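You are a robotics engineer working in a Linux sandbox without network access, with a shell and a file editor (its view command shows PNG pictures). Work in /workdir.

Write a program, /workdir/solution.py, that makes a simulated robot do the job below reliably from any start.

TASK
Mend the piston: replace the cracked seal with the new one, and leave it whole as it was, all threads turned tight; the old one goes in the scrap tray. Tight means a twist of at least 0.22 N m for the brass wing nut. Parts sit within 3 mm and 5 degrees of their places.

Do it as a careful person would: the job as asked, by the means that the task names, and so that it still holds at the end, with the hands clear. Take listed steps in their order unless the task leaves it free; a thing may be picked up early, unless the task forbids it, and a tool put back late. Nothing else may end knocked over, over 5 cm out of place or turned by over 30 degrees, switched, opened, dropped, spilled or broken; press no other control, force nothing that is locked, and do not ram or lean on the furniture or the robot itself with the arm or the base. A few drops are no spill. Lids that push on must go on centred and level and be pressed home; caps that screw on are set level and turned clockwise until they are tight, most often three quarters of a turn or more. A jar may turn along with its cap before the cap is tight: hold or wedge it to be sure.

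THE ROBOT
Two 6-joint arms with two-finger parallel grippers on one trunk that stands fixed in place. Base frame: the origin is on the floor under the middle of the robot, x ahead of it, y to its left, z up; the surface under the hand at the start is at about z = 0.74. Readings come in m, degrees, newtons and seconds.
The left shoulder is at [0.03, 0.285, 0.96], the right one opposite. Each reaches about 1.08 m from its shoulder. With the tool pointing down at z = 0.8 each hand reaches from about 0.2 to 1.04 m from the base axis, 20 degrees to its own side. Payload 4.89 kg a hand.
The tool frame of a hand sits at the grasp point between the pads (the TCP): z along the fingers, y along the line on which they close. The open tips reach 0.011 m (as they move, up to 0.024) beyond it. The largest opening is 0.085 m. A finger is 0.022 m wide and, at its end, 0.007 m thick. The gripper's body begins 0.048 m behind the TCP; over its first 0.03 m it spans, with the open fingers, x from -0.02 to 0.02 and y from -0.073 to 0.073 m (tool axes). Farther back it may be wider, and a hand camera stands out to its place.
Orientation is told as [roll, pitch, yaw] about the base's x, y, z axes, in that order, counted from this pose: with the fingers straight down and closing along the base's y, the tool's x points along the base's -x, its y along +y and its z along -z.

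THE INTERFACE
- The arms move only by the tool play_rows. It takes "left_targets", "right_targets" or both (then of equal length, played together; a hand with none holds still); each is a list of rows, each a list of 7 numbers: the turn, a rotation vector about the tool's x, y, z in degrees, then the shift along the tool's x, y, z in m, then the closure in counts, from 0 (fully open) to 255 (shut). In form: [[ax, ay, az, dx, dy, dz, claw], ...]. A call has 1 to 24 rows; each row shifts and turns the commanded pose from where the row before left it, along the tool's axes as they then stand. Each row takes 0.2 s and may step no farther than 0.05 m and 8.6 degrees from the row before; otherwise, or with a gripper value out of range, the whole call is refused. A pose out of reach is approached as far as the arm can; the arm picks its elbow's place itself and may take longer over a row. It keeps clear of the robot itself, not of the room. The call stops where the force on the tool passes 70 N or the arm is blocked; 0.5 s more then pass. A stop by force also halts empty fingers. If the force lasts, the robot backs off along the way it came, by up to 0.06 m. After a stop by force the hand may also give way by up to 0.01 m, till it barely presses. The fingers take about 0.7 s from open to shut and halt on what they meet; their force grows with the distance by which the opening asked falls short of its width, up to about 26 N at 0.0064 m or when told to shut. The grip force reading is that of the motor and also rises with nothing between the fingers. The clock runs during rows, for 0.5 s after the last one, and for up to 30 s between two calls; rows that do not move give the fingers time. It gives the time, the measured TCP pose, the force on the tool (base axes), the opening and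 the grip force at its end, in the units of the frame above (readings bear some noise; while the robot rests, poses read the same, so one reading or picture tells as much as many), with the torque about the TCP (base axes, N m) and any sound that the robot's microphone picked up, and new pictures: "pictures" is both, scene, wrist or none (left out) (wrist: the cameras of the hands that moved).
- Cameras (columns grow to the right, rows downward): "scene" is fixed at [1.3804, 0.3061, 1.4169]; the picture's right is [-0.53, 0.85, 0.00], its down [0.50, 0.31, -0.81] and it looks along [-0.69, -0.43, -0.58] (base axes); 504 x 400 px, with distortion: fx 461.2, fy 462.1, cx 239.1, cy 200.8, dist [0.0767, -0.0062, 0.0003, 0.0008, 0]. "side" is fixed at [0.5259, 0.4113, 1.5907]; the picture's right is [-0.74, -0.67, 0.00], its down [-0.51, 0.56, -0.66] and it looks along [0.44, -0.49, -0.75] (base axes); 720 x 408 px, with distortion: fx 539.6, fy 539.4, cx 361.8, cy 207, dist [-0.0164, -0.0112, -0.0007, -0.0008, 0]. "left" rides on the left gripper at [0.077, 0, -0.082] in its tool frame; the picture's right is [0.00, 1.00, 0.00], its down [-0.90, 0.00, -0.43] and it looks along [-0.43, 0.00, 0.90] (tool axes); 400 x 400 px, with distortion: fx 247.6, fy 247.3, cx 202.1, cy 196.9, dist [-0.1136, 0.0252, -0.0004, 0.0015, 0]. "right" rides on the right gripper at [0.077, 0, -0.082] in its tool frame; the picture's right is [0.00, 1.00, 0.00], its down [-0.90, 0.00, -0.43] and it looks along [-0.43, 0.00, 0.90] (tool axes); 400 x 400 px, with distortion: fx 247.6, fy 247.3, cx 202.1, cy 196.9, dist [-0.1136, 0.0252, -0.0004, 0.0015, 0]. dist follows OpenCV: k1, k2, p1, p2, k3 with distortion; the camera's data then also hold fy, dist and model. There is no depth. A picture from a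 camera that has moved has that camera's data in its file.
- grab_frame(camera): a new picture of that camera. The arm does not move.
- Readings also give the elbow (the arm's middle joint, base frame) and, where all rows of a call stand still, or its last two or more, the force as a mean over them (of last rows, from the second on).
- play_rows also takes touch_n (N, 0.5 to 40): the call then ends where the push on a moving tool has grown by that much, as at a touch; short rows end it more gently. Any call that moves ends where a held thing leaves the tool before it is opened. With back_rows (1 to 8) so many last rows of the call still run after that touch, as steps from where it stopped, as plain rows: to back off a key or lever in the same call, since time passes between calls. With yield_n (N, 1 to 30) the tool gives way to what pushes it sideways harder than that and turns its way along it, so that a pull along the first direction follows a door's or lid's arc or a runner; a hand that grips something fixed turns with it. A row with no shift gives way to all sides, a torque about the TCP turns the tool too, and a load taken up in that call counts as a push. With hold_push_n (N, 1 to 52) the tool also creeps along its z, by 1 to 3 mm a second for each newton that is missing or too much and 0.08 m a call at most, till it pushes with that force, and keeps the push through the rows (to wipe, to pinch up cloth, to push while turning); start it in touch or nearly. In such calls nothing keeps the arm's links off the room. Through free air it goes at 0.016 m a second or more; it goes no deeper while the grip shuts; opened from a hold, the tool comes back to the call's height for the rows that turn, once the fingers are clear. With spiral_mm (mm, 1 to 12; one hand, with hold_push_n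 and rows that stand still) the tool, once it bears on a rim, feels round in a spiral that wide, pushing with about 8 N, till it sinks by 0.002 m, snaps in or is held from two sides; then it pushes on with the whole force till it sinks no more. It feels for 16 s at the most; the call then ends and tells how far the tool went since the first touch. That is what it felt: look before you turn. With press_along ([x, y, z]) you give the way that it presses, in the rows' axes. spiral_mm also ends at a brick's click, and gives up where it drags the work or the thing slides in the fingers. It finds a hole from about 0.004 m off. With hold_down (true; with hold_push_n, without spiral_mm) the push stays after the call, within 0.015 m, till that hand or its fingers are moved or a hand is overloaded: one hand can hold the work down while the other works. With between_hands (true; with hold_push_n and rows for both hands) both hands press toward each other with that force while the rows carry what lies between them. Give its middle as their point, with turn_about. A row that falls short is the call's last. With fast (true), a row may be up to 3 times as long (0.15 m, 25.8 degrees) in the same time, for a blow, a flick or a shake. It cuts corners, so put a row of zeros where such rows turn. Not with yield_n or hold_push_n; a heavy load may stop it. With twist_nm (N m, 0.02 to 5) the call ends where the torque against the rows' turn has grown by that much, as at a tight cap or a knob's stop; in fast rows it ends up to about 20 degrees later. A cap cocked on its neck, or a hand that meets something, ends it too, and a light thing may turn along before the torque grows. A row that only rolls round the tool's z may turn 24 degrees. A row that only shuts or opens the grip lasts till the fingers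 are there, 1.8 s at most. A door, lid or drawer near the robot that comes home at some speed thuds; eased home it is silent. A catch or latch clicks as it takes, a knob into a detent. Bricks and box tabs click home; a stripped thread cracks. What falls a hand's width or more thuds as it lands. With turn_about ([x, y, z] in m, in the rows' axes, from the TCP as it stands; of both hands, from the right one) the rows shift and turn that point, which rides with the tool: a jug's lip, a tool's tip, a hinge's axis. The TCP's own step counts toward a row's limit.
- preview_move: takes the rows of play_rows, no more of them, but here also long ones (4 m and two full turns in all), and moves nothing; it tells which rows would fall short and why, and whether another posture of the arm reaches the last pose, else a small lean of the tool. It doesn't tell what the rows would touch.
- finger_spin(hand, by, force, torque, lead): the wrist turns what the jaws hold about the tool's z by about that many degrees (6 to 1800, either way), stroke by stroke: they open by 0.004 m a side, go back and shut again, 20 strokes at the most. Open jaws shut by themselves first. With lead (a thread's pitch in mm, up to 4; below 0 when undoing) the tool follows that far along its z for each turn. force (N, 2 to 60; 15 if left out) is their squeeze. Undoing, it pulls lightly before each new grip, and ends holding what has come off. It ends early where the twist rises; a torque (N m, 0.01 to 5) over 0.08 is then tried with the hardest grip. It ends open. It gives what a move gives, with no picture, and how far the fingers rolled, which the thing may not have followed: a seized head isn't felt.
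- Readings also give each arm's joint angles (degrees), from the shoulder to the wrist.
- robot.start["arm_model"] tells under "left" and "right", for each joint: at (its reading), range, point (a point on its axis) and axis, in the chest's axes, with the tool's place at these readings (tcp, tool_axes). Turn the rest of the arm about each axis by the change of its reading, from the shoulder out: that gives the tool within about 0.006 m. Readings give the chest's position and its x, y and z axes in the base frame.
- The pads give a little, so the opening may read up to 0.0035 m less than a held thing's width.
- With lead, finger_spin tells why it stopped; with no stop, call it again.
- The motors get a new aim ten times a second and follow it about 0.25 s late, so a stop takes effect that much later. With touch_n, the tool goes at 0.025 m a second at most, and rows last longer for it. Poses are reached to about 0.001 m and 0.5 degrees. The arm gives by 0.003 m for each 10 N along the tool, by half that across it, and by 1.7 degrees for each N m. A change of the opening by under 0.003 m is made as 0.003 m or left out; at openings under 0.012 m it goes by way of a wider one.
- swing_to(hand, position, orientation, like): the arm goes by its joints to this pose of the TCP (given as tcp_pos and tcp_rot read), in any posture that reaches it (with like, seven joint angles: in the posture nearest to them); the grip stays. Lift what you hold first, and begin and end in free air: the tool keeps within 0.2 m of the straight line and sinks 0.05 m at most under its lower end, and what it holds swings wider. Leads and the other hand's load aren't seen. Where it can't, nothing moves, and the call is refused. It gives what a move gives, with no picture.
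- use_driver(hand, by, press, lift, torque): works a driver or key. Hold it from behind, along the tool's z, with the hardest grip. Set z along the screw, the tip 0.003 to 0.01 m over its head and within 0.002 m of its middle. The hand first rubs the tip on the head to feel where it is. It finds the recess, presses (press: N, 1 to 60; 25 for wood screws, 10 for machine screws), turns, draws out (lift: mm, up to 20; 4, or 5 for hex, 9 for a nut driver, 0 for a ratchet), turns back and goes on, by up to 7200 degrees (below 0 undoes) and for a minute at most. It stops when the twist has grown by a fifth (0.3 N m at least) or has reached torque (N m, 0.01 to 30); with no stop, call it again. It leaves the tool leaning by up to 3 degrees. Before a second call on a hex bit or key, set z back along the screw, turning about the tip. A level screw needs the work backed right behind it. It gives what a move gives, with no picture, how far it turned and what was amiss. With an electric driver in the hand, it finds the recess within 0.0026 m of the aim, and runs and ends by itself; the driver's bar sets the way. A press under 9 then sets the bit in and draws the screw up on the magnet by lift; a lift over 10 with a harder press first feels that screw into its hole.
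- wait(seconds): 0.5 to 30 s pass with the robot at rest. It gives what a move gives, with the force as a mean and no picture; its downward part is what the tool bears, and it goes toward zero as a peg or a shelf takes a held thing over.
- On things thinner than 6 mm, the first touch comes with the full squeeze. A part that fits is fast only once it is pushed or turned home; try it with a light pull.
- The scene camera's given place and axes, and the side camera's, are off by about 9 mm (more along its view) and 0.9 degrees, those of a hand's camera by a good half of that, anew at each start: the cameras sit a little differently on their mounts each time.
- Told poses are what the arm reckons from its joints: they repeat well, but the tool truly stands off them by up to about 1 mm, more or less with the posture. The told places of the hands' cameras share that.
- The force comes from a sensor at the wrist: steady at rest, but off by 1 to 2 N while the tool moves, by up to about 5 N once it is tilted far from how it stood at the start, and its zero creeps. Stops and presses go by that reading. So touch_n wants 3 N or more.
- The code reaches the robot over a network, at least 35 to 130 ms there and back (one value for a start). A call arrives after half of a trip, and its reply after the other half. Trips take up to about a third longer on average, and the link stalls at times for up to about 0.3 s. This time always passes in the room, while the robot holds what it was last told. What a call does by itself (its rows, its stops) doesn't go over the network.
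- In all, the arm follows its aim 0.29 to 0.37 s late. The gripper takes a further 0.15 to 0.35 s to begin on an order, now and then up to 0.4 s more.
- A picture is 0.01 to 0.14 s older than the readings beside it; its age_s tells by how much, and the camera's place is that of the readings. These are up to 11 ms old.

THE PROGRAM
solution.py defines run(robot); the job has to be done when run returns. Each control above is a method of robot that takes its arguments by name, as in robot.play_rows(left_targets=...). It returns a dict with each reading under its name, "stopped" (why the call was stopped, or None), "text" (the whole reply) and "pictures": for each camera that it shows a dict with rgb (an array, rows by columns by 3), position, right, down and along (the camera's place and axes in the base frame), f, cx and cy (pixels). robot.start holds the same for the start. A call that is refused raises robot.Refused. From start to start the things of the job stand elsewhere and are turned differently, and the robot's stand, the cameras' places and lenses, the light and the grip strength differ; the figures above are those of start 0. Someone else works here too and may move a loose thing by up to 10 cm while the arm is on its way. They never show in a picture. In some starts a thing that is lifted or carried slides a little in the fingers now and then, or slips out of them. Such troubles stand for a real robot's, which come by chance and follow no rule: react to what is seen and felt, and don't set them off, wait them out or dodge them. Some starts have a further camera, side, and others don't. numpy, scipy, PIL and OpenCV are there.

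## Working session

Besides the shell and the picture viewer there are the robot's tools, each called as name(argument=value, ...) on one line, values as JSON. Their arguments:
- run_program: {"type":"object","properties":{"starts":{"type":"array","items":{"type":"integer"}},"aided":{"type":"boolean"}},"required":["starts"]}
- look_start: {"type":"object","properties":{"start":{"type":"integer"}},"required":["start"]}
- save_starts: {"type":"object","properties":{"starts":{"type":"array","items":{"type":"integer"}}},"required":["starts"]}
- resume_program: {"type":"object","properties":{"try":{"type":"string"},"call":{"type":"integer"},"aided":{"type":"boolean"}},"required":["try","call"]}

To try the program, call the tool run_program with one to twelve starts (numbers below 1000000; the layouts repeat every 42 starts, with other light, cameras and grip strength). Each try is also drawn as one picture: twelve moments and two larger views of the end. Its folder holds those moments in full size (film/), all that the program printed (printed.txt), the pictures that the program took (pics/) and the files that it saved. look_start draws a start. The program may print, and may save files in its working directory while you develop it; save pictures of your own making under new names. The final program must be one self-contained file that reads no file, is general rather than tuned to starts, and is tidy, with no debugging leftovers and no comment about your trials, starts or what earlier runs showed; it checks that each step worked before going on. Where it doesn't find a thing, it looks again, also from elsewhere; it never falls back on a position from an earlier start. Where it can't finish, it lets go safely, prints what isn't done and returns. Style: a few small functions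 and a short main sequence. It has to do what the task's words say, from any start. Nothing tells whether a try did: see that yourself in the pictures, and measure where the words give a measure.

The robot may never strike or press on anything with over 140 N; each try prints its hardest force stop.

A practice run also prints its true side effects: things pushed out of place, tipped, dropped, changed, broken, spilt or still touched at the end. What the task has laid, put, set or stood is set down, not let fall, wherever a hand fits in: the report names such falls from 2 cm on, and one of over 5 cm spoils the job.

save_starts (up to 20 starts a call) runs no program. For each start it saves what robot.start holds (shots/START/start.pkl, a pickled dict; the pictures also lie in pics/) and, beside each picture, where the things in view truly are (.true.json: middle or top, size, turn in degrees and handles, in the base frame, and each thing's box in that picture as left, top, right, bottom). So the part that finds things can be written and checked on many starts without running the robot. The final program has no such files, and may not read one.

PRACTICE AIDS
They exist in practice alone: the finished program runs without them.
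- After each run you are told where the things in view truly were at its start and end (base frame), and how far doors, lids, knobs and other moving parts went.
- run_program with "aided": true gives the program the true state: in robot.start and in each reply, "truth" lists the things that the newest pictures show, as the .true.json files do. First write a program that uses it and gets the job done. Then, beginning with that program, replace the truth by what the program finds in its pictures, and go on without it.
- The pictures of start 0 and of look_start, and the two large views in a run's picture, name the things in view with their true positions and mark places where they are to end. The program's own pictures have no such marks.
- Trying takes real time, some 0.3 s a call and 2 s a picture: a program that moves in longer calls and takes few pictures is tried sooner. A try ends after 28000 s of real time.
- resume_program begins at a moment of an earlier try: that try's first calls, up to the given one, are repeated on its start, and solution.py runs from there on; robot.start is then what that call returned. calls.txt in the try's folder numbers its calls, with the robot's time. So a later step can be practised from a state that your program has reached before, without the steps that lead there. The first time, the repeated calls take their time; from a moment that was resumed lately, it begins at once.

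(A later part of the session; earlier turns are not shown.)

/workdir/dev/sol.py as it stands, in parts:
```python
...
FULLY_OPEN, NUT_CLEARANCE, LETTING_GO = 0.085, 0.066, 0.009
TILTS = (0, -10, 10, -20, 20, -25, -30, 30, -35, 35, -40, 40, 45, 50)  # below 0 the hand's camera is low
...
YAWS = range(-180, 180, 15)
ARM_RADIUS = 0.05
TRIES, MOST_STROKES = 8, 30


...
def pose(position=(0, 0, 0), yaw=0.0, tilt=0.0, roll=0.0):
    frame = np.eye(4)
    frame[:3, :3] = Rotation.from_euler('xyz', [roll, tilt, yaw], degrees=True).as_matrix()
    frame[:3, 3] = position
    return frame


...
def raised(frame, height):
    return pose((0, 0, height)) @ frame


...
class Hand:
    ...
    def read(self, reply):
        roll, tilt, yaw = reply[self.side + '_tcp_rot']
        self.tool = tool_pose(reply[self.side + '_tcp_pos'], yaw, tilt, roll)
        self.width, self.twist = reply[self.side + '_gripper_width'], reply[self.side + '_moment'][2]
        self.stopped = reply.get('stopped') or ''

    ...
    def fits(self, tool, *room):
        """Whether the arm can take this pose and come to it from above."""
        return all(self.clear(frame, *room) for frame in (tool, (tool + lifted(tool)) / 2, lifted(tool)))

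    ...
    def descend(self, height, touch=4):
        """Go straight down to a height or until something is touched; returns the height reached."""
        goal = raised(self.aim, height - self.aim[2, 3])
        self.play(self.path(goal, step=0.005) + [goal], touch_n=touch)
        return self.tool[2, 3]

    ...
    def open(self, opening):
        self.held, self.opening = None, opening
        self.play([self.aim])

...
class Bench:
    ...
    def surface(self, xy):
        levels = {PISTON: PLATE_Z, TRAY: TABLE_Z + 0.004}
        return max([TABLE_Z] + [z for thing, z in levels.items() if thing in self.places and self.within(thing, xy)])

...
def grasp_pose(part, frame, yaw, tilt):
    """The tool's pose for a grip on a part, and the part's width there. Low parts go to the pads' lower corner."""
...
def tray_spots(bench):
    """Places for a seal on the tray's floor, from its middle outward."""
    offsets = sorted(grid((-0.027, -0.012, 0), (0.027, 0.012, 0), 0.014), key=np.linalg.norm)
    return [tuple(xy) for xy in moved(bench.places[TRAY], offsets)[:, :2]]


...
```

```bash
cd /workdir && sed -n 420,1060p dev/sol.py
```

```text
        return gaps.min() > margin and np.linalg.norm(obstacles[:, None] - arm, axis=2).min() > ARM_RADIUS + margin

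    def fits(self, tool, *room):
        """Whether the arm can take this pose and come to it from above."""
        return all(self.clear(frame, *room) for frame in (tool, (tool + lifted(tool)) / 2, lifted(tool)))

    def look(self):
        view = View(self.robot.grab_frame(camera=self.side)['pictures'][self.side], self.mount)
        view.hide([moved(self.tool, grid(*block)) for block in hand_blocks(self.width)[:-2]], border=6)
        return view

    def play(self, poses, **options):
        """Go through the poses, one row each; returns whether all were played."""
        claw = round(np.clip((FULLY_OPEN - self.opening) / 0.000334, 0, 255))
        for first in range(0, len(poses), 24):
            rows, start = [], self.aim
            for frame in poses[first:first + 24]:
                change = np.linalg.solve(self.aim, frame)
                turn = Rotation.from_matrix(change[:3, :3]).as_rotvec(degrees=True).round(1)
                change[:3] = np.c_[Rotation.from_rotvec(turn, degrees=True).as_matrix(), change[:3, 3].round(4)]
                rows.append([*turn.tolist(), *change[:3, 3].tolist(), claw])
                self.aim = self.aim @ change  # rows count in 0.1 mm and 0.1 degrees; the next one makes up the rest
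            self.read(self.robot.play_rows(**{self.side + '_targets': rows}, **options))
            stopped = self.stopped
            if 'line' in stopped:
                self.aim = raised(start, self.tool[2, 3] - start[2, 3])
            elif stopped or 'hold_push_n' in options:
                self.aim = self.tool
            if self.held and 'left the tool' in stopped:
                self.pause()
            if self.held and self.width < 0.002:
                self.held = None
                raise Slipped
            if stopped:
                return False
        return True

    def pause(self):
        self.play([self.aim] * 2)

    def path(self, *goals, step=0.035):
        poses, start = [], self.coordinates(self.aim)
        for end in map(self.coordinates, goals):
            count = np.ceil(max(np.linalg.norm((end - start)[:3]) / step, np.abs(end - start)[3:].sum() / 7.5) - 1e-3)
            poses += [tool_pose(at[:3], *at[3:]) for at in np.linspace(start, end, int(count) + 1)[1:]]
            start = end
        return poses

    def descend(self, height, touch=4):
        """Go straight down to a height or until something is touched; returns the height reached."""
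        goal = raised(self.aim, height - self.aim[2, 3])
        self.play(self.path(goal, step=0.005) + [goal], touch_n=touch)
        return self.tool[2, 3]

    def rise(self):
        self.play(self.path(lifted(self.aim), step=0.02))

    def open(self, opening):
        self.held, self.opening = None, opening
        self.play([self.aim])

    def shut(self):
        self.open(0)

    def let_go(self):
        self.open(self.width + LETTING_GO)
        self.rise()

    def hold(self, part, frame):
        self.held, self.grip, self.held_width = part, np.linalg.solve(self.tool, frame), self.width
        self.grip[1, 3] = 0  # the closing fingers centre it


# ------------------------------------------------------------------------------------------- bench

class Bench:
    """The working hand and where things were last seen."""

    def __init__(self, robot):
        self.hand, self.idle = Hand(robot, 'left'), Hand(robot, 'right')
        self.main = self.hand  # the one that works on the stud
        self.places = {}
        self.edge = None  # outline of the table, as far as it has been seen
        self.wings = None  # yaw of the nut as it was found
        self.thread = 0.0  # how far the nut had to turn to come off

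    @property
    def stud(self):
        return self.places[PISTON][:2, 3]

    def within(self, thing, xy):
        local = moved(np.linalg.inv(self.places[thing]), (*xy, TABLE_Z))
        return bool((abs(local[:2]) < thing.points[:, :2].max(0)).all())

    def surface(self, xy):
        levels = {PISTON: PLATE_Z, TRAY: TABLE_Z + 0.004}
        return max([TABLE_Z] + [z for thing, z in levels.items() if thing in self.places and self.within(thing, xy)])

    def obstacles(self, but=None, hand=None):
        """Points on all that is in the way of the working hand, or of the hand given."""
        other = self.hand if hand is self.idle else self.idle
        box = other.parked[:3, 3] + grid((-0.08, -0.08, -0.02), (0.08, 0.08, 0.28), 0.05)
        return np.vstack([box] + [moved(frame, thing.points) for thing, frame in self.places.items() if thing is not but])

    def route(self, goal):
        """Poses that lead to a goal: over low things unless it is close by, around tall ones, and within reach."""
        hand, obstacles, routes = self.hand, self.obstacles(), []
        change = np.abs(hand.coordinates(goal) - hand.coordinates(hand.aim))
        if change[:2].max() < 0.02 and change[3:].max() < 20:
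            return hand.path(goal)
        ends = lifted(hand.aim), lifted(goal)
        for pull, lift in sorted(product((0, 0.1, 0.2, 0.3), (0, 0.06, 0.14)), key=sum):
            detour = [pose((*pull * (hand.shoulder[:2] - end[:2, 3]), lift * (end[2, 3] < 1))) @ end for end in ends]
            poses = hand.path(ends[0], *detour, ends[1], goal)
            faults = sum(not hand.clear(tool, [hand.width, hand.opening], margin, obstacles)
                         for tool in poses if tool[2, 3] > CARRY_Z - 0.001 for margin in (0, 0.015))
            routes.append((faults, poses))
            if not faults:
                break
        return min(routes, key=lambda route: route[0])[1]

    def travel(self, goal):
        """Go to a pose in free air and see to it that the tool gets there."""
        for tolerance in (0.0013, 0.002, 0.003):
            self.hand.play(self.route(goal) + [goal])
            if np.linalg.norm(self.hand.tool[:3, 3] - goal[:3, 3]) < tolerance:
                return
            self.hand.aim = self.hand.tool
        raise Failure('the arm does not get where it is sent')

    def view_of(self, xy, distance, yaw=0, tilt=0):
        """Point the hand at a place on the table, as nearly from that side as it can; returns its view in a list."""
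        obstacles, inward = self.obstacles(), self.hand.shoulder[:2] - xy
        choices = product(range(-180, 180, 30), TILTS, (0, 0.025, 0.05))
        for turn, lean, short in sorted(choices, key=lambda c: abs(c[0]) + abs(c[1] - tilt) + 500 * c[2]):
            place = xy + short * inward / np.linalg.norm(inward)
            tool = tool_pose((*place, TABLE_Z), yaw + turn, lean) @ pose((0, 0, -distance))
            if self.hand.fits(tool, [FULLY_OPEN], 0.02, obstacles):
                self.hand.opening = FULLY_OPEN
                self.travel(tool)
                return [self.hand.look()]
        return []

    def spot(self, thing, views):
        """Note where the views show a thing, leaving out all other things; returns whether they do."""
        self.places.pop(thing, None)
        views = [copy(view) for view in views]
        for view, (other, frame) in product(views, self.places.items()):
            if other is not TRAY or thing is SPACER:
                view.hide([moved(frame, piece) for piece in (other.pieces[1:] + [CROWN] if other is PISTON else other.pieces)])
        frame = find(thing, views, self.surface) if views else None
        if frame is not None and np.linalg.norm(frame[:2, 3] - self.stud) < 0.42:
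            self.places[thing] = frame
        return thing in self.places

    def search(self, thing):
        """Look for a thing where it was last, then all around the piston; returns whether it was found."""
        stops = [(self.places[thing][:2, 3], 0.2, 0)] if thing in self.places else []
        stops += [(self.stud + offset, 0.29, yaw) for offset, yaw in (
            ((-0.08, 0), 0), ((0.08, 0), -90), ((-0.1, 0), -90), ((0.05, 0.03), 90), ((-0.25, -0.1), 0), ((0.2, 0.05), 0))]
        return any(self.spot(thing, self.view_of(*stop)) for stop in stops)

    def free_spots(self, hand, shunned):
        """Bare places where that hand can work, best first: near the piston and far from the table's edge."""
        obstacles, costs = self.obstacles(hand=hand), {}
        taken = np.vstack([obstacles[:, :2], *shunned])
        for offset in grid((-0.3, -0.18), (0.09, 0.18), 0.0301):
            xy = self.stud + offset
            inside = cv2.pointPolygonTest(self.edge, tuple(xy), True)
            room = np.linalg.norm(taken - xy, axis=1).min()
            if inside > 0.06 and room > 0.05:
                cramped = not hand.fits(tool_pose((*xy, TABLE_Z + 0.025), 0), [FULLY_OPEN], 0.01, obstacles)
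                costs[tuple(xy)] = (np.linalg.norm(offset) - min(inside, 0.17) - 3 * min(room, 0.08)
                                    + cramped + (not hand.reaches(xy + (0.01, 0))))
        return sorted(costs, key=costs.get)


def calibrate_hand(bench, views=()):
    """Look at the piston from several sides and calibrate the working hand on it; returns the views."""
    hand, plate, views = bench.hand, bench.places[PISTON], list(views)
    for distance in (0.18, 0.21):
        for turn, tilt in ((90, 0), (0, 0), (-90, 0), (-90, -20)):
            views += bench.view_of(bench.stud, distance, wrap(yaw_of(plate), 180) + turn, tilt)
        solved = calibrate(views, plate)
        if solved:
            hand.mount, hand.plate = solved
            bench.places[PISTON] = hand.plate
            return views
    raise Failure("the bolts of the piston's plate are not to be seen")


def use(bench, hand):
    """Go on with this hand."""
    if hand is not bench.hand:
        bench.travel(bench.hand.parked)
        bench.hand, bench.idle = hand, bench.hand
        if hand.plate is None:
            calibrate_hand(bench)
        bench.places[PISTON] = hand.plate


def overview(bench):
    """A view of the table from high up, and a rough pose of the piston's plate."""
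    for xy in ((0.76, 0), (0.66, 0.08), (0.7, -0.1)):
        bench.travel(tool_pose((*xy, 1.07), 0))
        view = bench.hand.look()
        plate = find(PISTON, [view])
        if plate is not None:
            return view, plate
    raise Failure('the piston is not to be seen')


def survey(bench):
    """Find the piston and what stands around it, and choose the hand that works on it."""
    bench.idle.play(bench.idle.path(bench.idle.parked))
    view, bench.places[PISTON] = overview(bench)
    bench.spot(LEAFLET, [view])
    views = calibrate_hand(bench, [view])
    bench.spot(LEAFLET, [view])
    green = [view.on_level(np.argwhere(view.table)[::20, ::-1], TABLE_Z) for view in views if view.table.any()]
    bench.edge = cv2.convexHull(np.vstack(green)[:, :2].astype(np.float32))
    bench.wings = wing_yaw(views[1:], (*bench.stud, NUT.seat))
    for thing in (TRAY, NEW_SEAL):
        if not (bench.spot(thing, [view]) or bench.search(thing)):
            raise Failure(f'the {thing.name} is not to be seen')
    if not bench.hand.reaches(bench.stud):
        bench.main = bench.idle


# --------------------------------------------------------------------------- picking and placing

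@dataclass
class Grasp:
    tool: np.ndarray
    width: float  # of the part between the pads
    opening: float
    exact: bool = True  # the part is upright and the pads meet parallel sides of it


def upright_tilt(grip):
    """The tilt of the tool at which a part that is held like this stands upright."""
    return np.degrees(np.arctan2(grip[0, 2], -grip[2, 2]))


def grasp_pose(part, frame, yaw, tilt):
    """The tool's pose for a grip on a part, and the part's width there. Low parts go to the pads' lower corner."""
    points, slope = moved(frame, part.points), np.radians(tilt)
    upright = frame[2, 2] > 0.9
    middle = moved(frame, (0, 0, part.grip + 0.007 if upright else part.waist))
    floor = points[:, 2].min() + (part.grip if upright else 0.001)
    aside = 0.005 * np.sign(tilt) * (middle[2] - floor < 0.0065)
    depth = min((middle[2] - floor - (0.011 - abs(aside)) * abs(np.sin(slope))) / np.cos(slope), 0.008)
    tips = tool_pose(middle, yaw, tilt) @ pose((aside, 0, depth))
    width = 2 * abs((points[points[:, 2] > floor] - middle) @ tips[:3, 1]).max()
    return tips @ pose((0, 0, -finger_reach(width))), width


def choose_grasp(bench, part, frame, tilt=0, ignore=None):
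    """The best grip that there is room for: at the wanted tilt, else one from which the part can be stood up."""
    upright, any_way = frame[2, 2] > 0.9, not part.period and abs(frame[2, 2]) > 0.9
    across = 0 if any_way else np.degrees(np.arctan2(frame[1, 0], frame[0, 0])) + (0 if upright else 90)
    ranked = []
    for turn, lean in product(YAWS, TILTS):
        tool, width = grasp_pose(part, frame, across + turn, lean)
        square = any_way or turn % 180 == 0
        ideal = upright_tilt(np.linalg.solve(tool, frame))
        cost = (abs(wrap(across + turn)) / 10 + abs(lean - tilt) / 2 + 40 * (upright and lean != tilt)
                + (ideal - np.clip(ideal, min(TILTS), max(STEEP_TILTS))) ** 2 / 100 + 300 * (not square))
        ranked += [(cost + extra, margin, Grasp(tool, width, min(width + room, FULLY_OPEN), square and upright))
                   for room, margin, extra in ((0.026, 0.006, 0), (LETTING_GO, 0.005, 15), (LETTING_GO, 0.002, 30))]
    obstacles = bench.obstacles(but=ignore or part)
    return next((grasp for _, margin, grasp in sorted(ranked, key=lambda entry: entry[0])
                 if bench.hand.fits(grasp.tool, [grasp.opening, grasp.width], margin, obstacles)), None)


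def take(bench, part, frame, grasp):
    """Go down around a part and shut; returns whether it is held as planned."""
    hand = bench.hand
    hand.opening = grasp.opening
    bench.travel(raised(grasp.tool, 0.05))
    if hand.descend(grasp.tool[2, 3]) < grasp.tool[2, 3] + 0.003:
        hand.shut()
        if -0.004 < hand.width - grasp.width < 0.002 or not grasp.exact and hand.width > 0.6 * grasp.width:
            hand.hold(part, frame)
            return True
        hand.open(grasp.opening)
    hand.rise()
    return False


def release_poses(bench, spots):
    """Tool poses that set the held part down on one of the spots, as nearly upright as can be, best first."""
    hand, obstacles = bench.hand, bench.obstacles()
    ideal = upright_tilt(hand.grip)
    tilts = sorted(TILTS + STEEP_TILTS, key=lambda tilt: abs(tilt - ideal))
    choices = sorted(product(enumerate(spots), YAWS), key=lambda c: c[0][0] + abs(c[1]) / 5)
    for tilt, margin, ((_, xy), yaw) in product(tilts[:4], (0.006, 0.002), choices):
        tool = tool_pose((0, 0, 0), yaw, tilt)
        points = moved(tool @ hand.grip, hand.held.points)
        lowest = min(points[:, 2].min(), moved(tool, grid(*hand_blocks(hand.width)[0]))[:, 2].min())
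        tool[:3, 3] = *(xy - points.mean(0)[:2]), bench.surface(xy) - lowest
        if hand.fits(tool, [hand.width + LETTING_GO], margin, obstacles):
            yield xy, tool


def set_down(bench, spots):
    """Set the held part down on the first spot that proves to be free; returns whether one did."""
    hand, part, blocked = bench.hand, bench.hand.held, []
    for xy, tool in release_poses(bench, spots):
        if all(np.linalg.norm(np.subtract(xy, other)) > 0.05 for other in blocked):
            bench.travel(raised(tool, 0.035))
            if hand.descend(tool[2, 3] - 0.01) < tool[2, 3] + 0.01 or len(blocked) > 1:
                bench.places[part] = hand.load
                hand.let_go()
                return True
            blocked.append(xy)
    return False


def put_aside(bench, hand=None, shunned=()):
    """Set the held part down where the main hand, or the one given, can pick it up again."""
    if not set_down(bench, bench.free_spots(hand or bench.main, shunned)):
        raise Failure(f'there is no room to set the {bench.hand.held.name} down')


def pick_up(bench, part, grasp, tilt):
    """Look at a loose part from just above this grip, correct the grip and lift the part; returns the grip made."""
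    hand, before = bench.hand, bench.places[part]
    hand.opening = FULLY_OPEN
    bench.travel(raised(grasp.tool, 0.075))
    if not bench.spot(part, [hand.look()]) or np.linalg.norm(bench.places[part][:3, 3] - before[:3, 3]) > 0.015:
        return None
    grasp = choose_grasp(bench, part, bench.places[part], tilt)
    if grasp is None or not take(bench, part, bench.places[part], grasp):
        return None
    del bench.places[part]
    hand.rise()
    return grasp


def fetch(bench, part, tilt=0):
    """Pick a loose part up squarely at that tilt of the tool. It may first have to be stood up or moved."""
    hand, shunned = bench.hand, []
    for _ in range(2 * TRIES):
        if part not in bench.places and not bench.search(part):
            raise Failure(f'the {part.name} is not to be seen')
        grasp = choose_grasp(bench, part, bench.places[part], tilt)
        if grasp is None and bench.hand is not hand:
            raise Failure(f'neither hand has room to grip the {part.name}')
        if grasp is None:
            use(bench, bench.idle)
        elif grasp := pick_up(bench, part, grasp, tilt):
            if bench.hand is hand and grasp.exact and abs(upright_tilt(hand.grip) - tilt) < 3:
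                return
            if grasp.exact:
                shunned.append(grasp.tool[:2, 3])
            put_aside(bench, hand, shunned)
            use(bench, hand)
    raise Failure(f'the {part.name} does not let itself be picked up')


# ----------------------------------------------------------------------------------------- the nut

def wing_yaw(views, position):
    return max(range(-90, 90, 2), key=lambda yaw: likeness(NUT, pose(position, yaw), views))


def turn_to(bench, yaw, step=22.5, pitch=PITCH, **options):
    """Turn the hand about the stud to a yaw, following the thread; returns the angle turned."""
    hand = bench.hand
    axis, start = pose((*bench.stud - hand.aim[:2, 3], 0)) @ hand.aim, hand.coordinates(hand.aim)[3]
    angles = np.linspace(0, start - yaw, 1 + max(int(np.ceil(abs(yaw - start) / step - 0.01)), 1))[1:]
    hand.play([axis @ pose((0, 0, angle * pitch / 360), angle) @ np.linalg.inv(axis) @ hand.aim for angle in angles],
              **options)
    return abs(hand.coordinates(hand.aim)[3] - start)


def grip_nut(bench, height, yaw):
    """Come from above and grip the hub of the nut on the stud, with the pads along its wings."""
    frame = pose((*bench.stud, height), yaw)
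    tool, width = grasp_pose(NUT, frame, yaw, 0)
    if not take(bench, NUT, frame, Grasp(tool, width, NUT_CLEARANCE)):
        raise Failure('the wing nut is not where it should be')


def regrip(bench, angle):
    """Let go of the nut, turn back by half a turn, and grip it again."""
    hand, frame = bench.hand, bench.hand.load
    *_, height, yaw, _ = hand.coordinates(hand.aim)
    hand.open(NUT_CLEARANCE)
    bench.travel(tool_pose((*bench.stud, height), yaw))
    turn_to(bench, yaw + angle, pitch=0)
    hand.shut()
    if not 0.016 < hand.width < 0.023:
        raise Failure('the wing nut is not where it should be')
    hand.hold(NUT, frame)


def threaded(hand):
    """Pull lightly on the held nut; returns whether the thread holds it down."""
    aim, height = hand.aim, hand.tool[2, 3]
    hand.play([raised(aim, height - aim[2, 3] + 0.005)] * 3)
    holds = hand.tool[2, 3] < height + 0.0025
    if holds:
        hand.play([aim])
    return holds


def unscrew(bench):
    hand = bench.hand
    heading = hand.heading(tool_pose((*bench.stud, 0), 0))
    height, wings = NUT.seat, bench.wings
    if bench.thread:
        height = THREAD_Z
        wings = wing_yaw(bench.view_of(bench.stud, 0.18, 90) + bench.view_of(bench.stud, 0.18), (*bench.stud, height))
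    grip_nut(bench, height, heading + wrap(wings - heading, 180))
    for _ in range(MOST_STROKES):
        bench.thread += turn_to(bench, heading + 90)
        if not threaded(hand):
            return hand.rise()
        regrip(bench, -180)
    raise Failure('the wing nut does not come off')


def pull_tight(bench):
    """Turn the snug nut on in small steps; returns the angle turned until it was tight, or 60 degrees."""
    turned = 0
    while turned < 60 and bench.hand.twist < TIGHT:
        turned += turn_to(bench, bench.hand.coordinates(bench.hand.aim)[3] - 3)
    return turned


def tighten(bench):
    """Turn the held nut down its thread until it is tight; returns False if the thread does not take it."""
    hand = bench.hand
    end = hand.heading(tool_pose((*bench.stud, 0), 0)) - 90
    hand.play([raised(hand.aim, -0.001)])
    turned = turn_to(bench, end, step=7.5, twist_nm=SNUG)
    if not threaded(hand):
        return False
    for _ in range(MOST_STROKES):
        if hand.coordinates(hand.aim)[3] < end + 10:
            regrip(bench, 180)
        turned += turn_to(bench, end, step=7.5, twist_nm=SNUG)
        if hand.stopped or hand.twist > SNUG:
            turned += pull_tight(bench)
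        if hand.twist >= TIGHT:
            break
    if hand.twist < TIGHT or turned < bench.thread - 400:
        raise Failure('the wing nut does not come tight on its seat')
    hand.open(NUT_CLEARANCE)
    hand.rise()
    return True


# ----------------------------------------------------------------------------------------- the job

def lift_off(bench, part, tilt=0):
    """Lift the topmost part off the stud."""
    use(bench, bench.main)
    if part is NUT:
        return unscrew(bench)
    frame = pose((*bench.stud, part.seat))
    grasp = choose_grasp(bench, part, frame, tilt, ignore=PISTON)
    if grasp is None or not take(bench, part, frame, grasp):
        raise Failure(f'the {part.name} cannot be gripped on the piston')
    bench.hand.rise()


def remove(bench, part, hand=None):
    """Take a part off the piston and leave it on the table, for the main hand or the one given."""
    for _ in range(TRIES):
        try:
            lift_off(bench, part)
            return put_aside(bench, hand)
        except Slipped:
            if bench.search(part):
                return
    raise Failure(f'the {part.name} keeps slipping')


def tray_spots(bench):
    """Places for a seal on the tray's floor, from its middle outward."""
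    offsets = sorted(grid((-0.027, -0.012, 0), (0.027, 0.012, 0), 0.014), key=np.linalg.norm)
    return [tuple(xy) for xy in moved(bench.places[TRAY], offsets)[:, :2]]


def tray_tilt(bench, seal):
    """The tilt of the tool at which the working hand has room to lay the seal in the tray, or None."""
    if not bench.search(TRAY):
        raise Failure('the scrap tray is not to be seen')
    obstacles = bench.obstacles(but=seal)
    for margin, tilt, xy, yaw in product((0.007, 0.004), TILTS, tray_spots(bench), YAWS):
        tool, width = grasp_pose(seal, pose((*xy, bench.surface(xy))), yaw, tilt)
        if bench.hand.fits(tool, [width + LETTING_GO], margin, obstacles):
            return tilt
    return None


def in_tray(bench, seal):
    views = bench.view_of(bench.places[seal][:2, 3], 0.2)
    return (all(bench.spot(thing, views) or bench.search(thing) for thing in (seal, TRAY))
            and bench.within(TRAY, bench.places[seal][:2, 3]))


def scrap(bench, seal):
    """Take the seal off the piston and lay it in the tray, by way of the other hand if need be."""
    for _ in range(TRIES):
        tilt = tray_tilt(bench, seal)
        if tilt is None:
            if seal not in bench.places:
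                remove(bench, seal, bench.idle)
            use(bench, bench.idle)
            continue
        try:
            (fetch if seal in bench.places else lift_off)(bench, seal, tilt)
            if not set_down(bench, tray_spots(bench)):
                put_aside(bench)
            elif in_tray(bench, seal):
                return
        except Slipped:
            bench.search(seal)
    raise Failure(f'the {seal.name} does not stay in the tray')


def slide_on(bench):
    """Lower the held part over the stud and make it fast; returns whether that worked."""
    hand, part = bench.hand, bench.hand.held
    heading = hand.heading(tool_pose((*bench.stud, 0), 0))
    yaw = heading + 45 + wrap(bench.wings + TIGHTENING - heading - 45, 180) if part is NUT else 0
    bench.travel(tool_pose((*bench.stud, STUD_Z + 0.008), yaw) @ pose(-hand.grip[:3, 3]))
    if abs(hand.width - hand.held_width) > 0.002:
        return False
    home = (THREAD_Z if part is NUT else part.seat) + hand.grip[2, 3]
    hand.descend(home - 0.004)
    if hand.load[2, 3] > STUD_Z - 0.0015 - 0.004 * (part is not NUT):
        hand.play([hand.aim] * 3, hold_push_n=5, spiral_mm=5)
        hand.descend(home - 0.004)
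    if part is NUT:
        return tighten(bench)
    if hand.load[2, 3] > STUD_Z - 0.01:
        return False
    hand.let_go()
    return True


def seated(bench, part):
    """Press on a part's upper rim with the fingertips; returns whether it is there and home."""
    use(bench, bench.main)
    hand, rim = bench.hand, part.points[-1]
    hand.opening = max(2 * np.hypot(*rim[:2]) - 0.009, 0.016)
    height = part.seat + rim[2] + finger_reach(hand.opening)
    bench.travel(tool_pose((*bench.stud, CARRY_Z), 0))
    reached = hand.descend(height - 0.006, touch=8)
    hand.rise()
    return abs(reached - height) < 0.003


def refit(bench, part):
    """Bring a loose part onto the piston."""
    for _ in range(TRIES):
        try:
            use(bench, bench.main)
            fetch(bench, part)
            if not slide_on(bench):
                bench.hand.rise()
                put_aside(bench)
            elif part is NUT or seated(bench, part):
                return
        except Slipped:
            if bench.search(part):
                continue
            if part is NUT:
                remove(bench, part)
            elif seated(bench, part):
                return
    raise Failure(f'the {part.name} does not go on')


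def clear_away(bench):
    """Leave nothing in the hand and draw it back."""
    hand = bench.hand
    if hand.held and np.linalg.norm(hand.load[:3, 3] - (*bench.stud, THREAD_Z - 0.005)) > 0.01:
        put_aside(bench)
    hand.open(NUT_CLEARANCE)
    bench.travel(hand.parked)


def run(robot):
    bench = Bench(robot)
    steps = [(remove, NUT), (remove, SPACER), (remove, FOLLOWER), (scrap, OLD_SEAL),
             (refit, NEW_SEAL), (refit, FOLLOWER), (refit, SPACER), (refit, NUT)]
    try:
        survey(bench)
        while steps:
            step, part = steps[0]
            step(bench, part)
            steps.pop(0)
        print('The piston is mended.')
    except (Failure, robot.Refused) as error:
        print(f'Stopped: {error}. Not done:', ', '.join(f'{step.__name__} the {part.name}' for step, part in steps))
    try:
        clear_away(bench)
    except (Failure, Slipped, robot.Refused) as error:
        print(f'The hand could not be drawn back: {error}')
```

```bash
cd /workdir && cat dev/feas4.py dev/feas3.py dev/wrap.py dev/lk.py dev/short.sh; ls runs dev
```

```text
from feas3 import *
np.set_printoptions(suppress=True,linewidth=200)
for s in (list(map(int,sys.argv[1:])) or range(42)):
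    b,c,L=setup(s,'left'); t0=time.time(); out=[s,'' if L else 'noleaf']
    def travel(goal,name=''):
        h=b.hand; ps=b.route(goal); ob=b.obstacles()
        bad=[(h.arm(p) is None) for p in ps if p[2,3]>0.914 and p[0,3]>0.46 and not h.clear(p,[h.width,h.opening],0.003,ob)]
        if bad: out.append('!%s:%d/%d(reach %d)'%(name,len(bad),len(ps),sum(bad)))
        h.aim=h.tool=goal
    def d(t): x=b.hand.coordinates(t); return '(%.2f %.2f y%d t%d)'%(x[0]-c[0],x[1]-c[1],round(x[3]),round(x[4]))
    b.travel=lambda g: travel(g,'view'); Hand.look=lambda self: None
    b.search=lambda t: b.view_of(b.places[t][:2,3],0.2)
    b.idle.aim=b.idle.parked
    b.hand.aim=tool_pose((0.76,0,1.07),0)
    def cal():
        for turn,tilt in ((90,0),(0,0),(-90,0),(-90,-20)): assert b.view_of(c,0.18,turn,tilt)
    def swap(): travel(b.hand.parked,'park'); b.hand,b.idle=b.idle,b.hand; out.append('SWAP'); cal()
    cal()
    if not b.hand.reaches(c): swap()
    h=b.hand
    def grab(g,p,fr):
        h=b.hand; h.opening=g.opening; travel(raised(g.tool,0.05),'take '+p.name); h.tool=g.tool; h.width=g.width; h.opening=0; h.hold(p,fr); h.aim=lifted(g.tool)
    def off(p,tilt=0):
        fr=pose((*c,p.seat)); g=choose_grasp(b,p,fr,tilt,ignore=PISTON); grab(g,p,fr); return g
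    def aside(p,fh):
        h=b.hand; sp=b.free_spots(fh,()); xy,t=next(release_poses(b,sp)); travel(raised(t,0.035),'aside '+p.name); b.places[p]=t@h.grip; h.aim=lifted(t); out.append(d(t).replace(' y0 t0',''))
    for p in (NUT,SPACER,FOLLOWER): off(p); aside(p,h)
    w=tray_tilt(b,OLD_SEAL)
    if w is None:
        off(OLD_SEAL); aside(OLD_SEAL,b.idle); swap(); w=tray_tilt(b,OLD_SEAL); g=choose_grasp(b,OLD_SEAL,b.places[OLD_SEAL],w); grab(g,OLD_SEAL,b.places.pop(OLD_SEAL))
    else: g=off(OLD_SEAL,w)
    x=next(release_poses(b,tray_spots(b)),None); travel(raised(x[1],0.035),'tray'); b.hand.aim=lifted(x[1]); b.view_of(np.array(x[0]),0.2); out+=['grip',d(g.tool)[-9:],'tray',d(x[1])]
    if b.hand is not h: swap()
    for p in (NEW_SEAL,FOLLOWER,SPACER,NUT):
        g=choose_grasp(b,p,b.places[p])
        if g is None: swap(); g=choose_grasp(b,p,b.places[p]); grab(g,p,b.places.pop(p)); aside(p,h); swap(); g=choose_grasp(b,p,b.places[p])
        x=h.coordinates(g.tool)
        if abs(x[3])+abs(x[4])>1: out+=['%s y%d t%d o%d'%(p.name,round(x[3]),round(x[4]),g.opening*1000)]
        grab(g,p,b.places.pop(p)); travel(tool_pose((*c,0.9),0),'stud')
    travel(h.parked,'park')
    print(*out,'%.1fs'%(time.time()-t0),flush=True)
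import sys; sys.path[:0]=['.','dev']
import pickle, time, glob, json
from sol import *
from off import true_of
class R: pass
def leaflet(s):
    for k in (s,s+42):
        T=true_of(k) if k<48 else {}
        if 'piston leaflet' in T: return T['piston leaflet']
    for f in glob.glob(f'runs/*_start{s}/*.pkl'):
        for t in pickle.load(open(f,'rb')).get('truth') or []:
            if t['name']=='piston leaflet': return t
def setup(s,side):
    r=R(); r.start=pickle.load(open(f'shots/{s}/start.pkl','rb')); b=Bench(r); T=true_of(s)
    c=np.array(T['brass wing nut']['centre'][:2])
    if side=='right': b.hand,b.idle=b.idle,b.hand
    b.idle.tool=b.idle.parked
    b.places[PISTON]=pose((*c,TABLE_Z)); b.places[TRAY]=pose((*T['scrap']['top'][:2],TABLE_Z)); b.places[NEW_SEAL]=pose((*T['new seal']['centre'][:2],TABLE_Z))
    L=leaflet(s)
    if L: b.places[LEAFLET]=pose((*L['centre'][:2],TABLE_Z),L['yaw']-180)
    b.edge=cv2.convexHull((c+grid((-0.35,-0.3),(0.3,0.2))).astype(np.float32))
    return b,c,L
if __name__=='__main__':
  for s in (0,3,7,8,9,12,17,18,22,28,32,33,39,1,40):
    for side in ('left','right'):
        b,c,L=setup(s,side); h=b.hand; ob=b.obstacles(but=PISTON)
        def ok(part,fr,ob,tilts): return [(t,[y for y in range(-180,180,15) if b.fits(grasp_pose(part,fr,y,t)[0],[0.063,0.054],0.002,ob)]) for t in tilts]
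        f=lambda l:' '.join('%d:%s'%(t,('%d'%len(y) if len(y)>3 else y)) for t,y in l if y)
        mid=b.places[TRAY][:2,3]
        print(s,side,'d=%.3f'%np.linalg.norm(c-h.shoulder[:2]),L and (np.round(np.array(L['centre'][:2])-c,2),L['yaw']),'| stud',f(ok(OLD_SEAL,pose((*c,0.802)),ob,(0,))),'| seal',f(ok(NEW_SEAL,b.places[NEW_SEAL],b.obstacles(but=NEW_SEAL),(0,-10,-20,20))),
           '| tray',f(ok(OLD_SEAL,OLD_SEAL.resting(*mid,0,0,b.surface(mid)),b.obstacles(),(-20,-25,-30,-35,-40,30,40,50))))


# ======== development logging ========
import pickle as _pk, traceback as _tb
_LOG = open('log.txt', 'w'); _S = dict(t=0, truth=[], n=0, depth=0, calls=0)
_NAMES = {'new seal': 'new seal', 'cracked seal': 'cracked seal', 'follower': 'brass follower', 'spacer': 'steel spacer', 'wing nut': 'brass wing nut', 'scrap tray': 'scrap', 'leaflet': 'piston leaflet'}
def _log(*a): print('%6.1f c%d' % (_S['t'], _S['calls']), '  ' * _S['depth'], *a, file=_LOG, flush=True)
def _f(a, n=1): return '[' + ' '.join('%.*f' % (n, x) for x in np.ravel(a)) + ']'
class _Robot:
    def __init__(s, robot): s.r = robot; s.start = robot.start; s.Refused = robot.Refused
    def play_rows(s, **kw):
        r = s.r.play_rows(**kw); _S['t'] = r['time_s']; _S['calls'] += 1; _S['reply'] = r
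        _S['extra'] = [l for l in r['text'].split('\n') if l and not l.startswith(('left', 'right', 'chest', 'time_s', 'truth'))]
        return r
    def grab_frame(s, **kw):
        r = s.r.grab_frame(**kw); _S['truth'] = r.get('truth') or []; _S['pic'] = r['pictures'][kw['camera']]; _S['calls'] += 1
        return r
_play = Hand.play
def _logged_play(self, poses, **o):
    goal = poses[-1] if len(poses) else None
    try: return _play(self, poses, **o)
    finally:
        if goal is not None:
            r = _S['reply']; c = self.coordinates(self.tool)
            _log('play', self.side[0], len(poses), o or '', _f(c[:3] * 1000), _f(c[3:]), 'e', _f((self.tool - goal)[:3, 3] * 1000), 'F', _f(r[self.side + '_ft_force']), 'Mz %.2f w %.1f' % (r[self.side + '_moment'][2], self.width * 1000), 'q4 %.0f' % r[self.side + '_joint angles'][3], ' '.join(_S['extra'])[:330])
Hand.play = _logged_play
_look = Hand.look
def _logged_look(self):
    v = _look(self); _S['n'] += 1
    _pk.dump(dict(pic=_S['pic'], p=self.tool[:3, 3], R=self.tool[:3, :3], w=self.width, truth=_S['truth'], side=self.side, mount=self.mount), open('look%03d.pkl' % _S['n'], 'wb'))
    _log('look', _S['n']); return v
Hand.look = _logged_look
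_spot = Bench.spot
def _logged_spot(self, thing, views):
    ok = _spot(self, thing, views); t = [x for x in _S['truth'] if x['name'] == _NAMES[thing.name]]; t = t[0] if t else None
    true = t and (t.get('centre') or t.get('top'))
    if ok:
        fr = self.places[thing]; c = moved(fr, (0, 0, thing.points[:, 2].max() / 2))
        _log('SPOT', thing.name, '%.2f' % likeness(thing, fr, views), _f(c * 1000), 'tilt %.0f yaw %.0f' % (np.degrees(np.arccos(np.clip(fr[2, 2], -1, 1))), np.degrees(np.arctan2(fr[1, 0], fr[0, 0]))), t and ('err ' + _f((c - true) * 1000), t.get('tilt'), t.get('yaw')))
    else: _log('NOT SEEN', thing.name, t and (true, t.get('tilt')))
    return ok
Bench.spot = _logged_spot
def _wrap(name):
    fn = globals()[name]
    def inner(*a, **k):
        _log('>>', name, *[x.name for x in a if isinstance(x, Thing)]); _S['depth'] += 1
        try:
            r = fn(*a, **k)
            if name == 'calibrate_hand': _log('CAL', _f(a[0].stud * 1000), 'mount', _f(a[0].hand.mount[:3, 3] * 1000), [x['centre'] for x in _S['truth'] if 'nut' in x['name']])
            if name == 'survey': _log('WINGS', a[0].wings, 'edge', _f(a[0].edge.reshape(-1, 2).min(0), 2), _f(a[0].edge.reshape(-1, 2).max(0), 2))
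            if isinstance(r, (bool, np.bool_)): _log('<<', name, r)
            return r
        except Slipped:
            _log('SLIPPED in', name); raise
        except Failure as e:
            _log('FAILURE in', name, e); raise
        finally: _S['depth'] -= 1
    inner.__name__ = name; globals()[name] = inner
for _n in 'survey calibrate_hand remove scrap refit fetch pick_up take set_down slide_on seated tighten unscrew threaded in_tray clear_away'.split(): _wrap(_n)
_run = run
def run(robot):
    try: _run(_Robot(robot))
    except Exception: _log(_tb.format_exc()); raise
import sys; sys.path[:0]=['.','dev']
from off import *
def lk(run,n,mount=None):
    f=glob.glob(f'runs/{run}/look{n:03d}.pkl')[0][:-4]
    d=pickle.load(open(f+'.pkl','rb'))
    return load(f,d['mount'] if mount is None else mount)
def tl(v):
    L=v.truth['piston leaflet']; return pose((*L['centre'][:2],TABLE_Z),L['yaw']-180)
if __name__=='__main__':
    ims=[]
    for run,mn in (('012_start4',6),('012_start28',None)):
        V=[lk(run,n) for n in range(1,6)]; pl=find(PISTON,V[:1]); m,pl=calibrate(V,pl); L=tl(V[3])
        for v in (V[0],V[3],V[4]):
            ims+=[draw(v,[(LEAFLET,L)]),cv2.cvtColor((v.masks['print']*127+v.masks['steel']*127).astype(np.uint8),cv2.COLOR_GRAY2BGR)]; print(likeness(LEAFLET,L,[v]))
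    montage(ims,6,'v/off.png')
#!/bin/bash
# log without the routine strokes
awk '/>> unscrew|>> tighten/{q=1;n=0} /<< threaded False|<< tighten|FAILURE|SLIPPED/{q=0} {n++; if(!q||n<14||/stopped/) print}' "$1" | cut -c1-${2:-230}
dev:
base.py
cal0.py
col.py
crop.py
e1.py
e2.py
e3.py
e4.py
e5.py
e6.py
e7.py
e8.py
f6.py
feas.py
feas2.py
feas3.py
feas4.py
feas5.py
lk.py
m2.npy
off.py
off2.py
ov.py
short.sh
sol.py
sol_old.py
sol_v1.py
sol_v2.py
wrap.py

runs:
004_start2
005_start2
006_start2
007_start2
008_start10
008_start13
008_start4
008_start6
009_start4
010_start1
010_start11
010_start13
010_start15
010_start19
010_start2
010_start22
010_start26
010_start28
010_start38
010_start7
010_start9
011_start13
011_start2
011_start38
011_start9
012_start28
012_start4
013_start0
013_start1
013_start13
013_start2
013_start26
013_start28
013_start3
013_start32
013_start40
013_start7
```

View /workdir/start0/pics/000_scene.png

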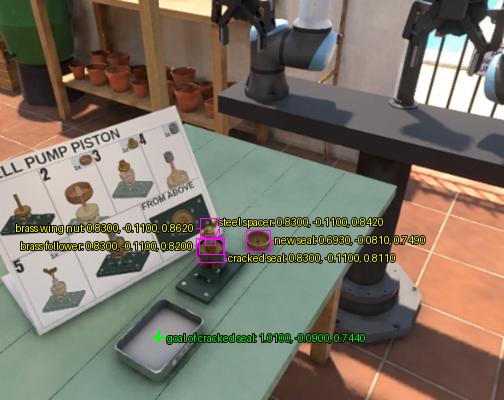

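```bash
cd /workdir && python3 - <<'E'
s=open('dev/sol.py').read()
s=s.replace("""    for tilt, margin, ((_, xy), yaw) in product(tilts[:4], (0.006, 0.002), choices):
""","""    for tilt, (margin, gap), ((_, xy), yaw) in product(tilts[:4], ((0.006, 0), (0.002, 0), (0.002, GAP)), choices):
""")
s=s.replace("""        if hand.fits(tool, [hand.width + LETTING_GO], margin, obstacles):
            yield xy, tool""","""        if hand.fits(raised(tool, gap), [hand.width + LETTING_GO], margin, obstacles):
            yield xy, tool""")
s=s.replace("""    for margin, tilt, xy, yaw in product((0.007, 0.004), TILTS, tray_spots(bench), YAWS):
        tool, width = grasp_pose(seal, pose((*xy, bench.surface(xy))), yaw, tilt)
""","""    for (margin, gap), tilt, xy, yaw in product(((0.007, 0), (0.004, 0), (0.004, GAP)), TILTS, tray_spots(bench), YAWS):
        tool, width = grasp_pose(seal, pose((*xy, bench.surface(xy) + gap)), yaw, tilt)
""")
s=s.replace("if hand.descend(tool[2, 3] - 0.01) < tool[2, 3] + 0.01 or len(blocked) > 1:","if hand.descend(tool[2, 3] - 0.01) < tool[2, 3] + GAP + 0.003 or len(blocked) > 1:")
s=s.replace("ARM_RADIUS = 0.05\n","ARM_RADIUS = 0.05\nGAP = 0.01  # the most that a part may be short of its place when there is no room to go lower\n")
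open('dev/sol.py','w').write(s)
E
timeout 560 python3 dev/feas4.py 0 3 7 8 9 12 17 18 22 28 32 33 39
```

```text
0  SWAP (0.00 0.12) (-0.21 -0.06) (-0.09 0.09) grip -30 t-30) tray (0.14 0.02 y-30 t-30) new seal y0 t-10 o79 13.4s
3  SWAP (-0.15 0.03) (-0.03 0.12) (-0.18 -0.06) !tray:5/46(reach 5) !view:2/37(reach 2) grip y-60 t30) tray (0.16 0.02 y180 t30) new seal y45 t10 o79 15.5s
7  (-0.12 0.03) (0.00 0.12) (-0.09 0.12) grip  y0 t-30) tray (0.16 0.03 y-45 t-30) 3.8s
8  (-0.15 0.03) (-0.21 -0.06) (0.06 0.12) grip  y0 t-30) tray (0.16 0.03 y-45 t-30) 4.9s
9  SWAP (-0.15 0.03) (0.03 0.12) (-0.24 0.09) grip  y0 t-10) tray (0.18 0.02 y0 t-10) 6.1s
12  (-0.15 -0.03) (-0.12 -0.12) (0.00 0.12) grip  y0 t-30) tray (0.16 0.03 y-45 t-30) 5.2s
17 noleaf SWAP (0.00 -0.12) (-0.12 -0.09) (0.09 -0.12) grip  y0 t-25) tray (0.17 0.02 y15 t-25) 5.8s
18  SWAP (-0.15 0.00) (0.00 0.12) (-0.21 0.06) grip  y0 t-30) tray (0.17 0.02 y-15 t-30) 10.3s
22  SWAP (-0.15 -0.03) (0.09 -0.09) (0.00 0.12) grip  y0 t-25) tray (0.17 0.02 y15 t-25) 6.1s
28  SWAP (-0.15 0.06) (-0.03 0.12) (-0.24 -0.12) (-0.24 0.09) SWAP grip 9 y0 t35) tray (0.14 0.02 y-180 t35) SWAP 19.7s
32  (-0.15 0.00) (-0.09 -0.09) (0.00 0.12) grip  y0 t-30) tray (0.16 0.03 y-45 t-30) SWAP (-0.12 0.09 y0 t10) SWAP 12.3s
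33  SWAP (-0.06 -0.12) (-0.15 -0.03) (-0.18 -0.12) !tray:5/46(reach 5) !view:2/37(reach 2) grip y-60 t30) tray (0.16 0.02 y180 t30) 17.2s
39  (-0.12 -0.06) (0.00 0.12) (-0.09 0.12) grip  y0 t-30) tray (0.16 0.03 y-45 t-30) 4.4s
```

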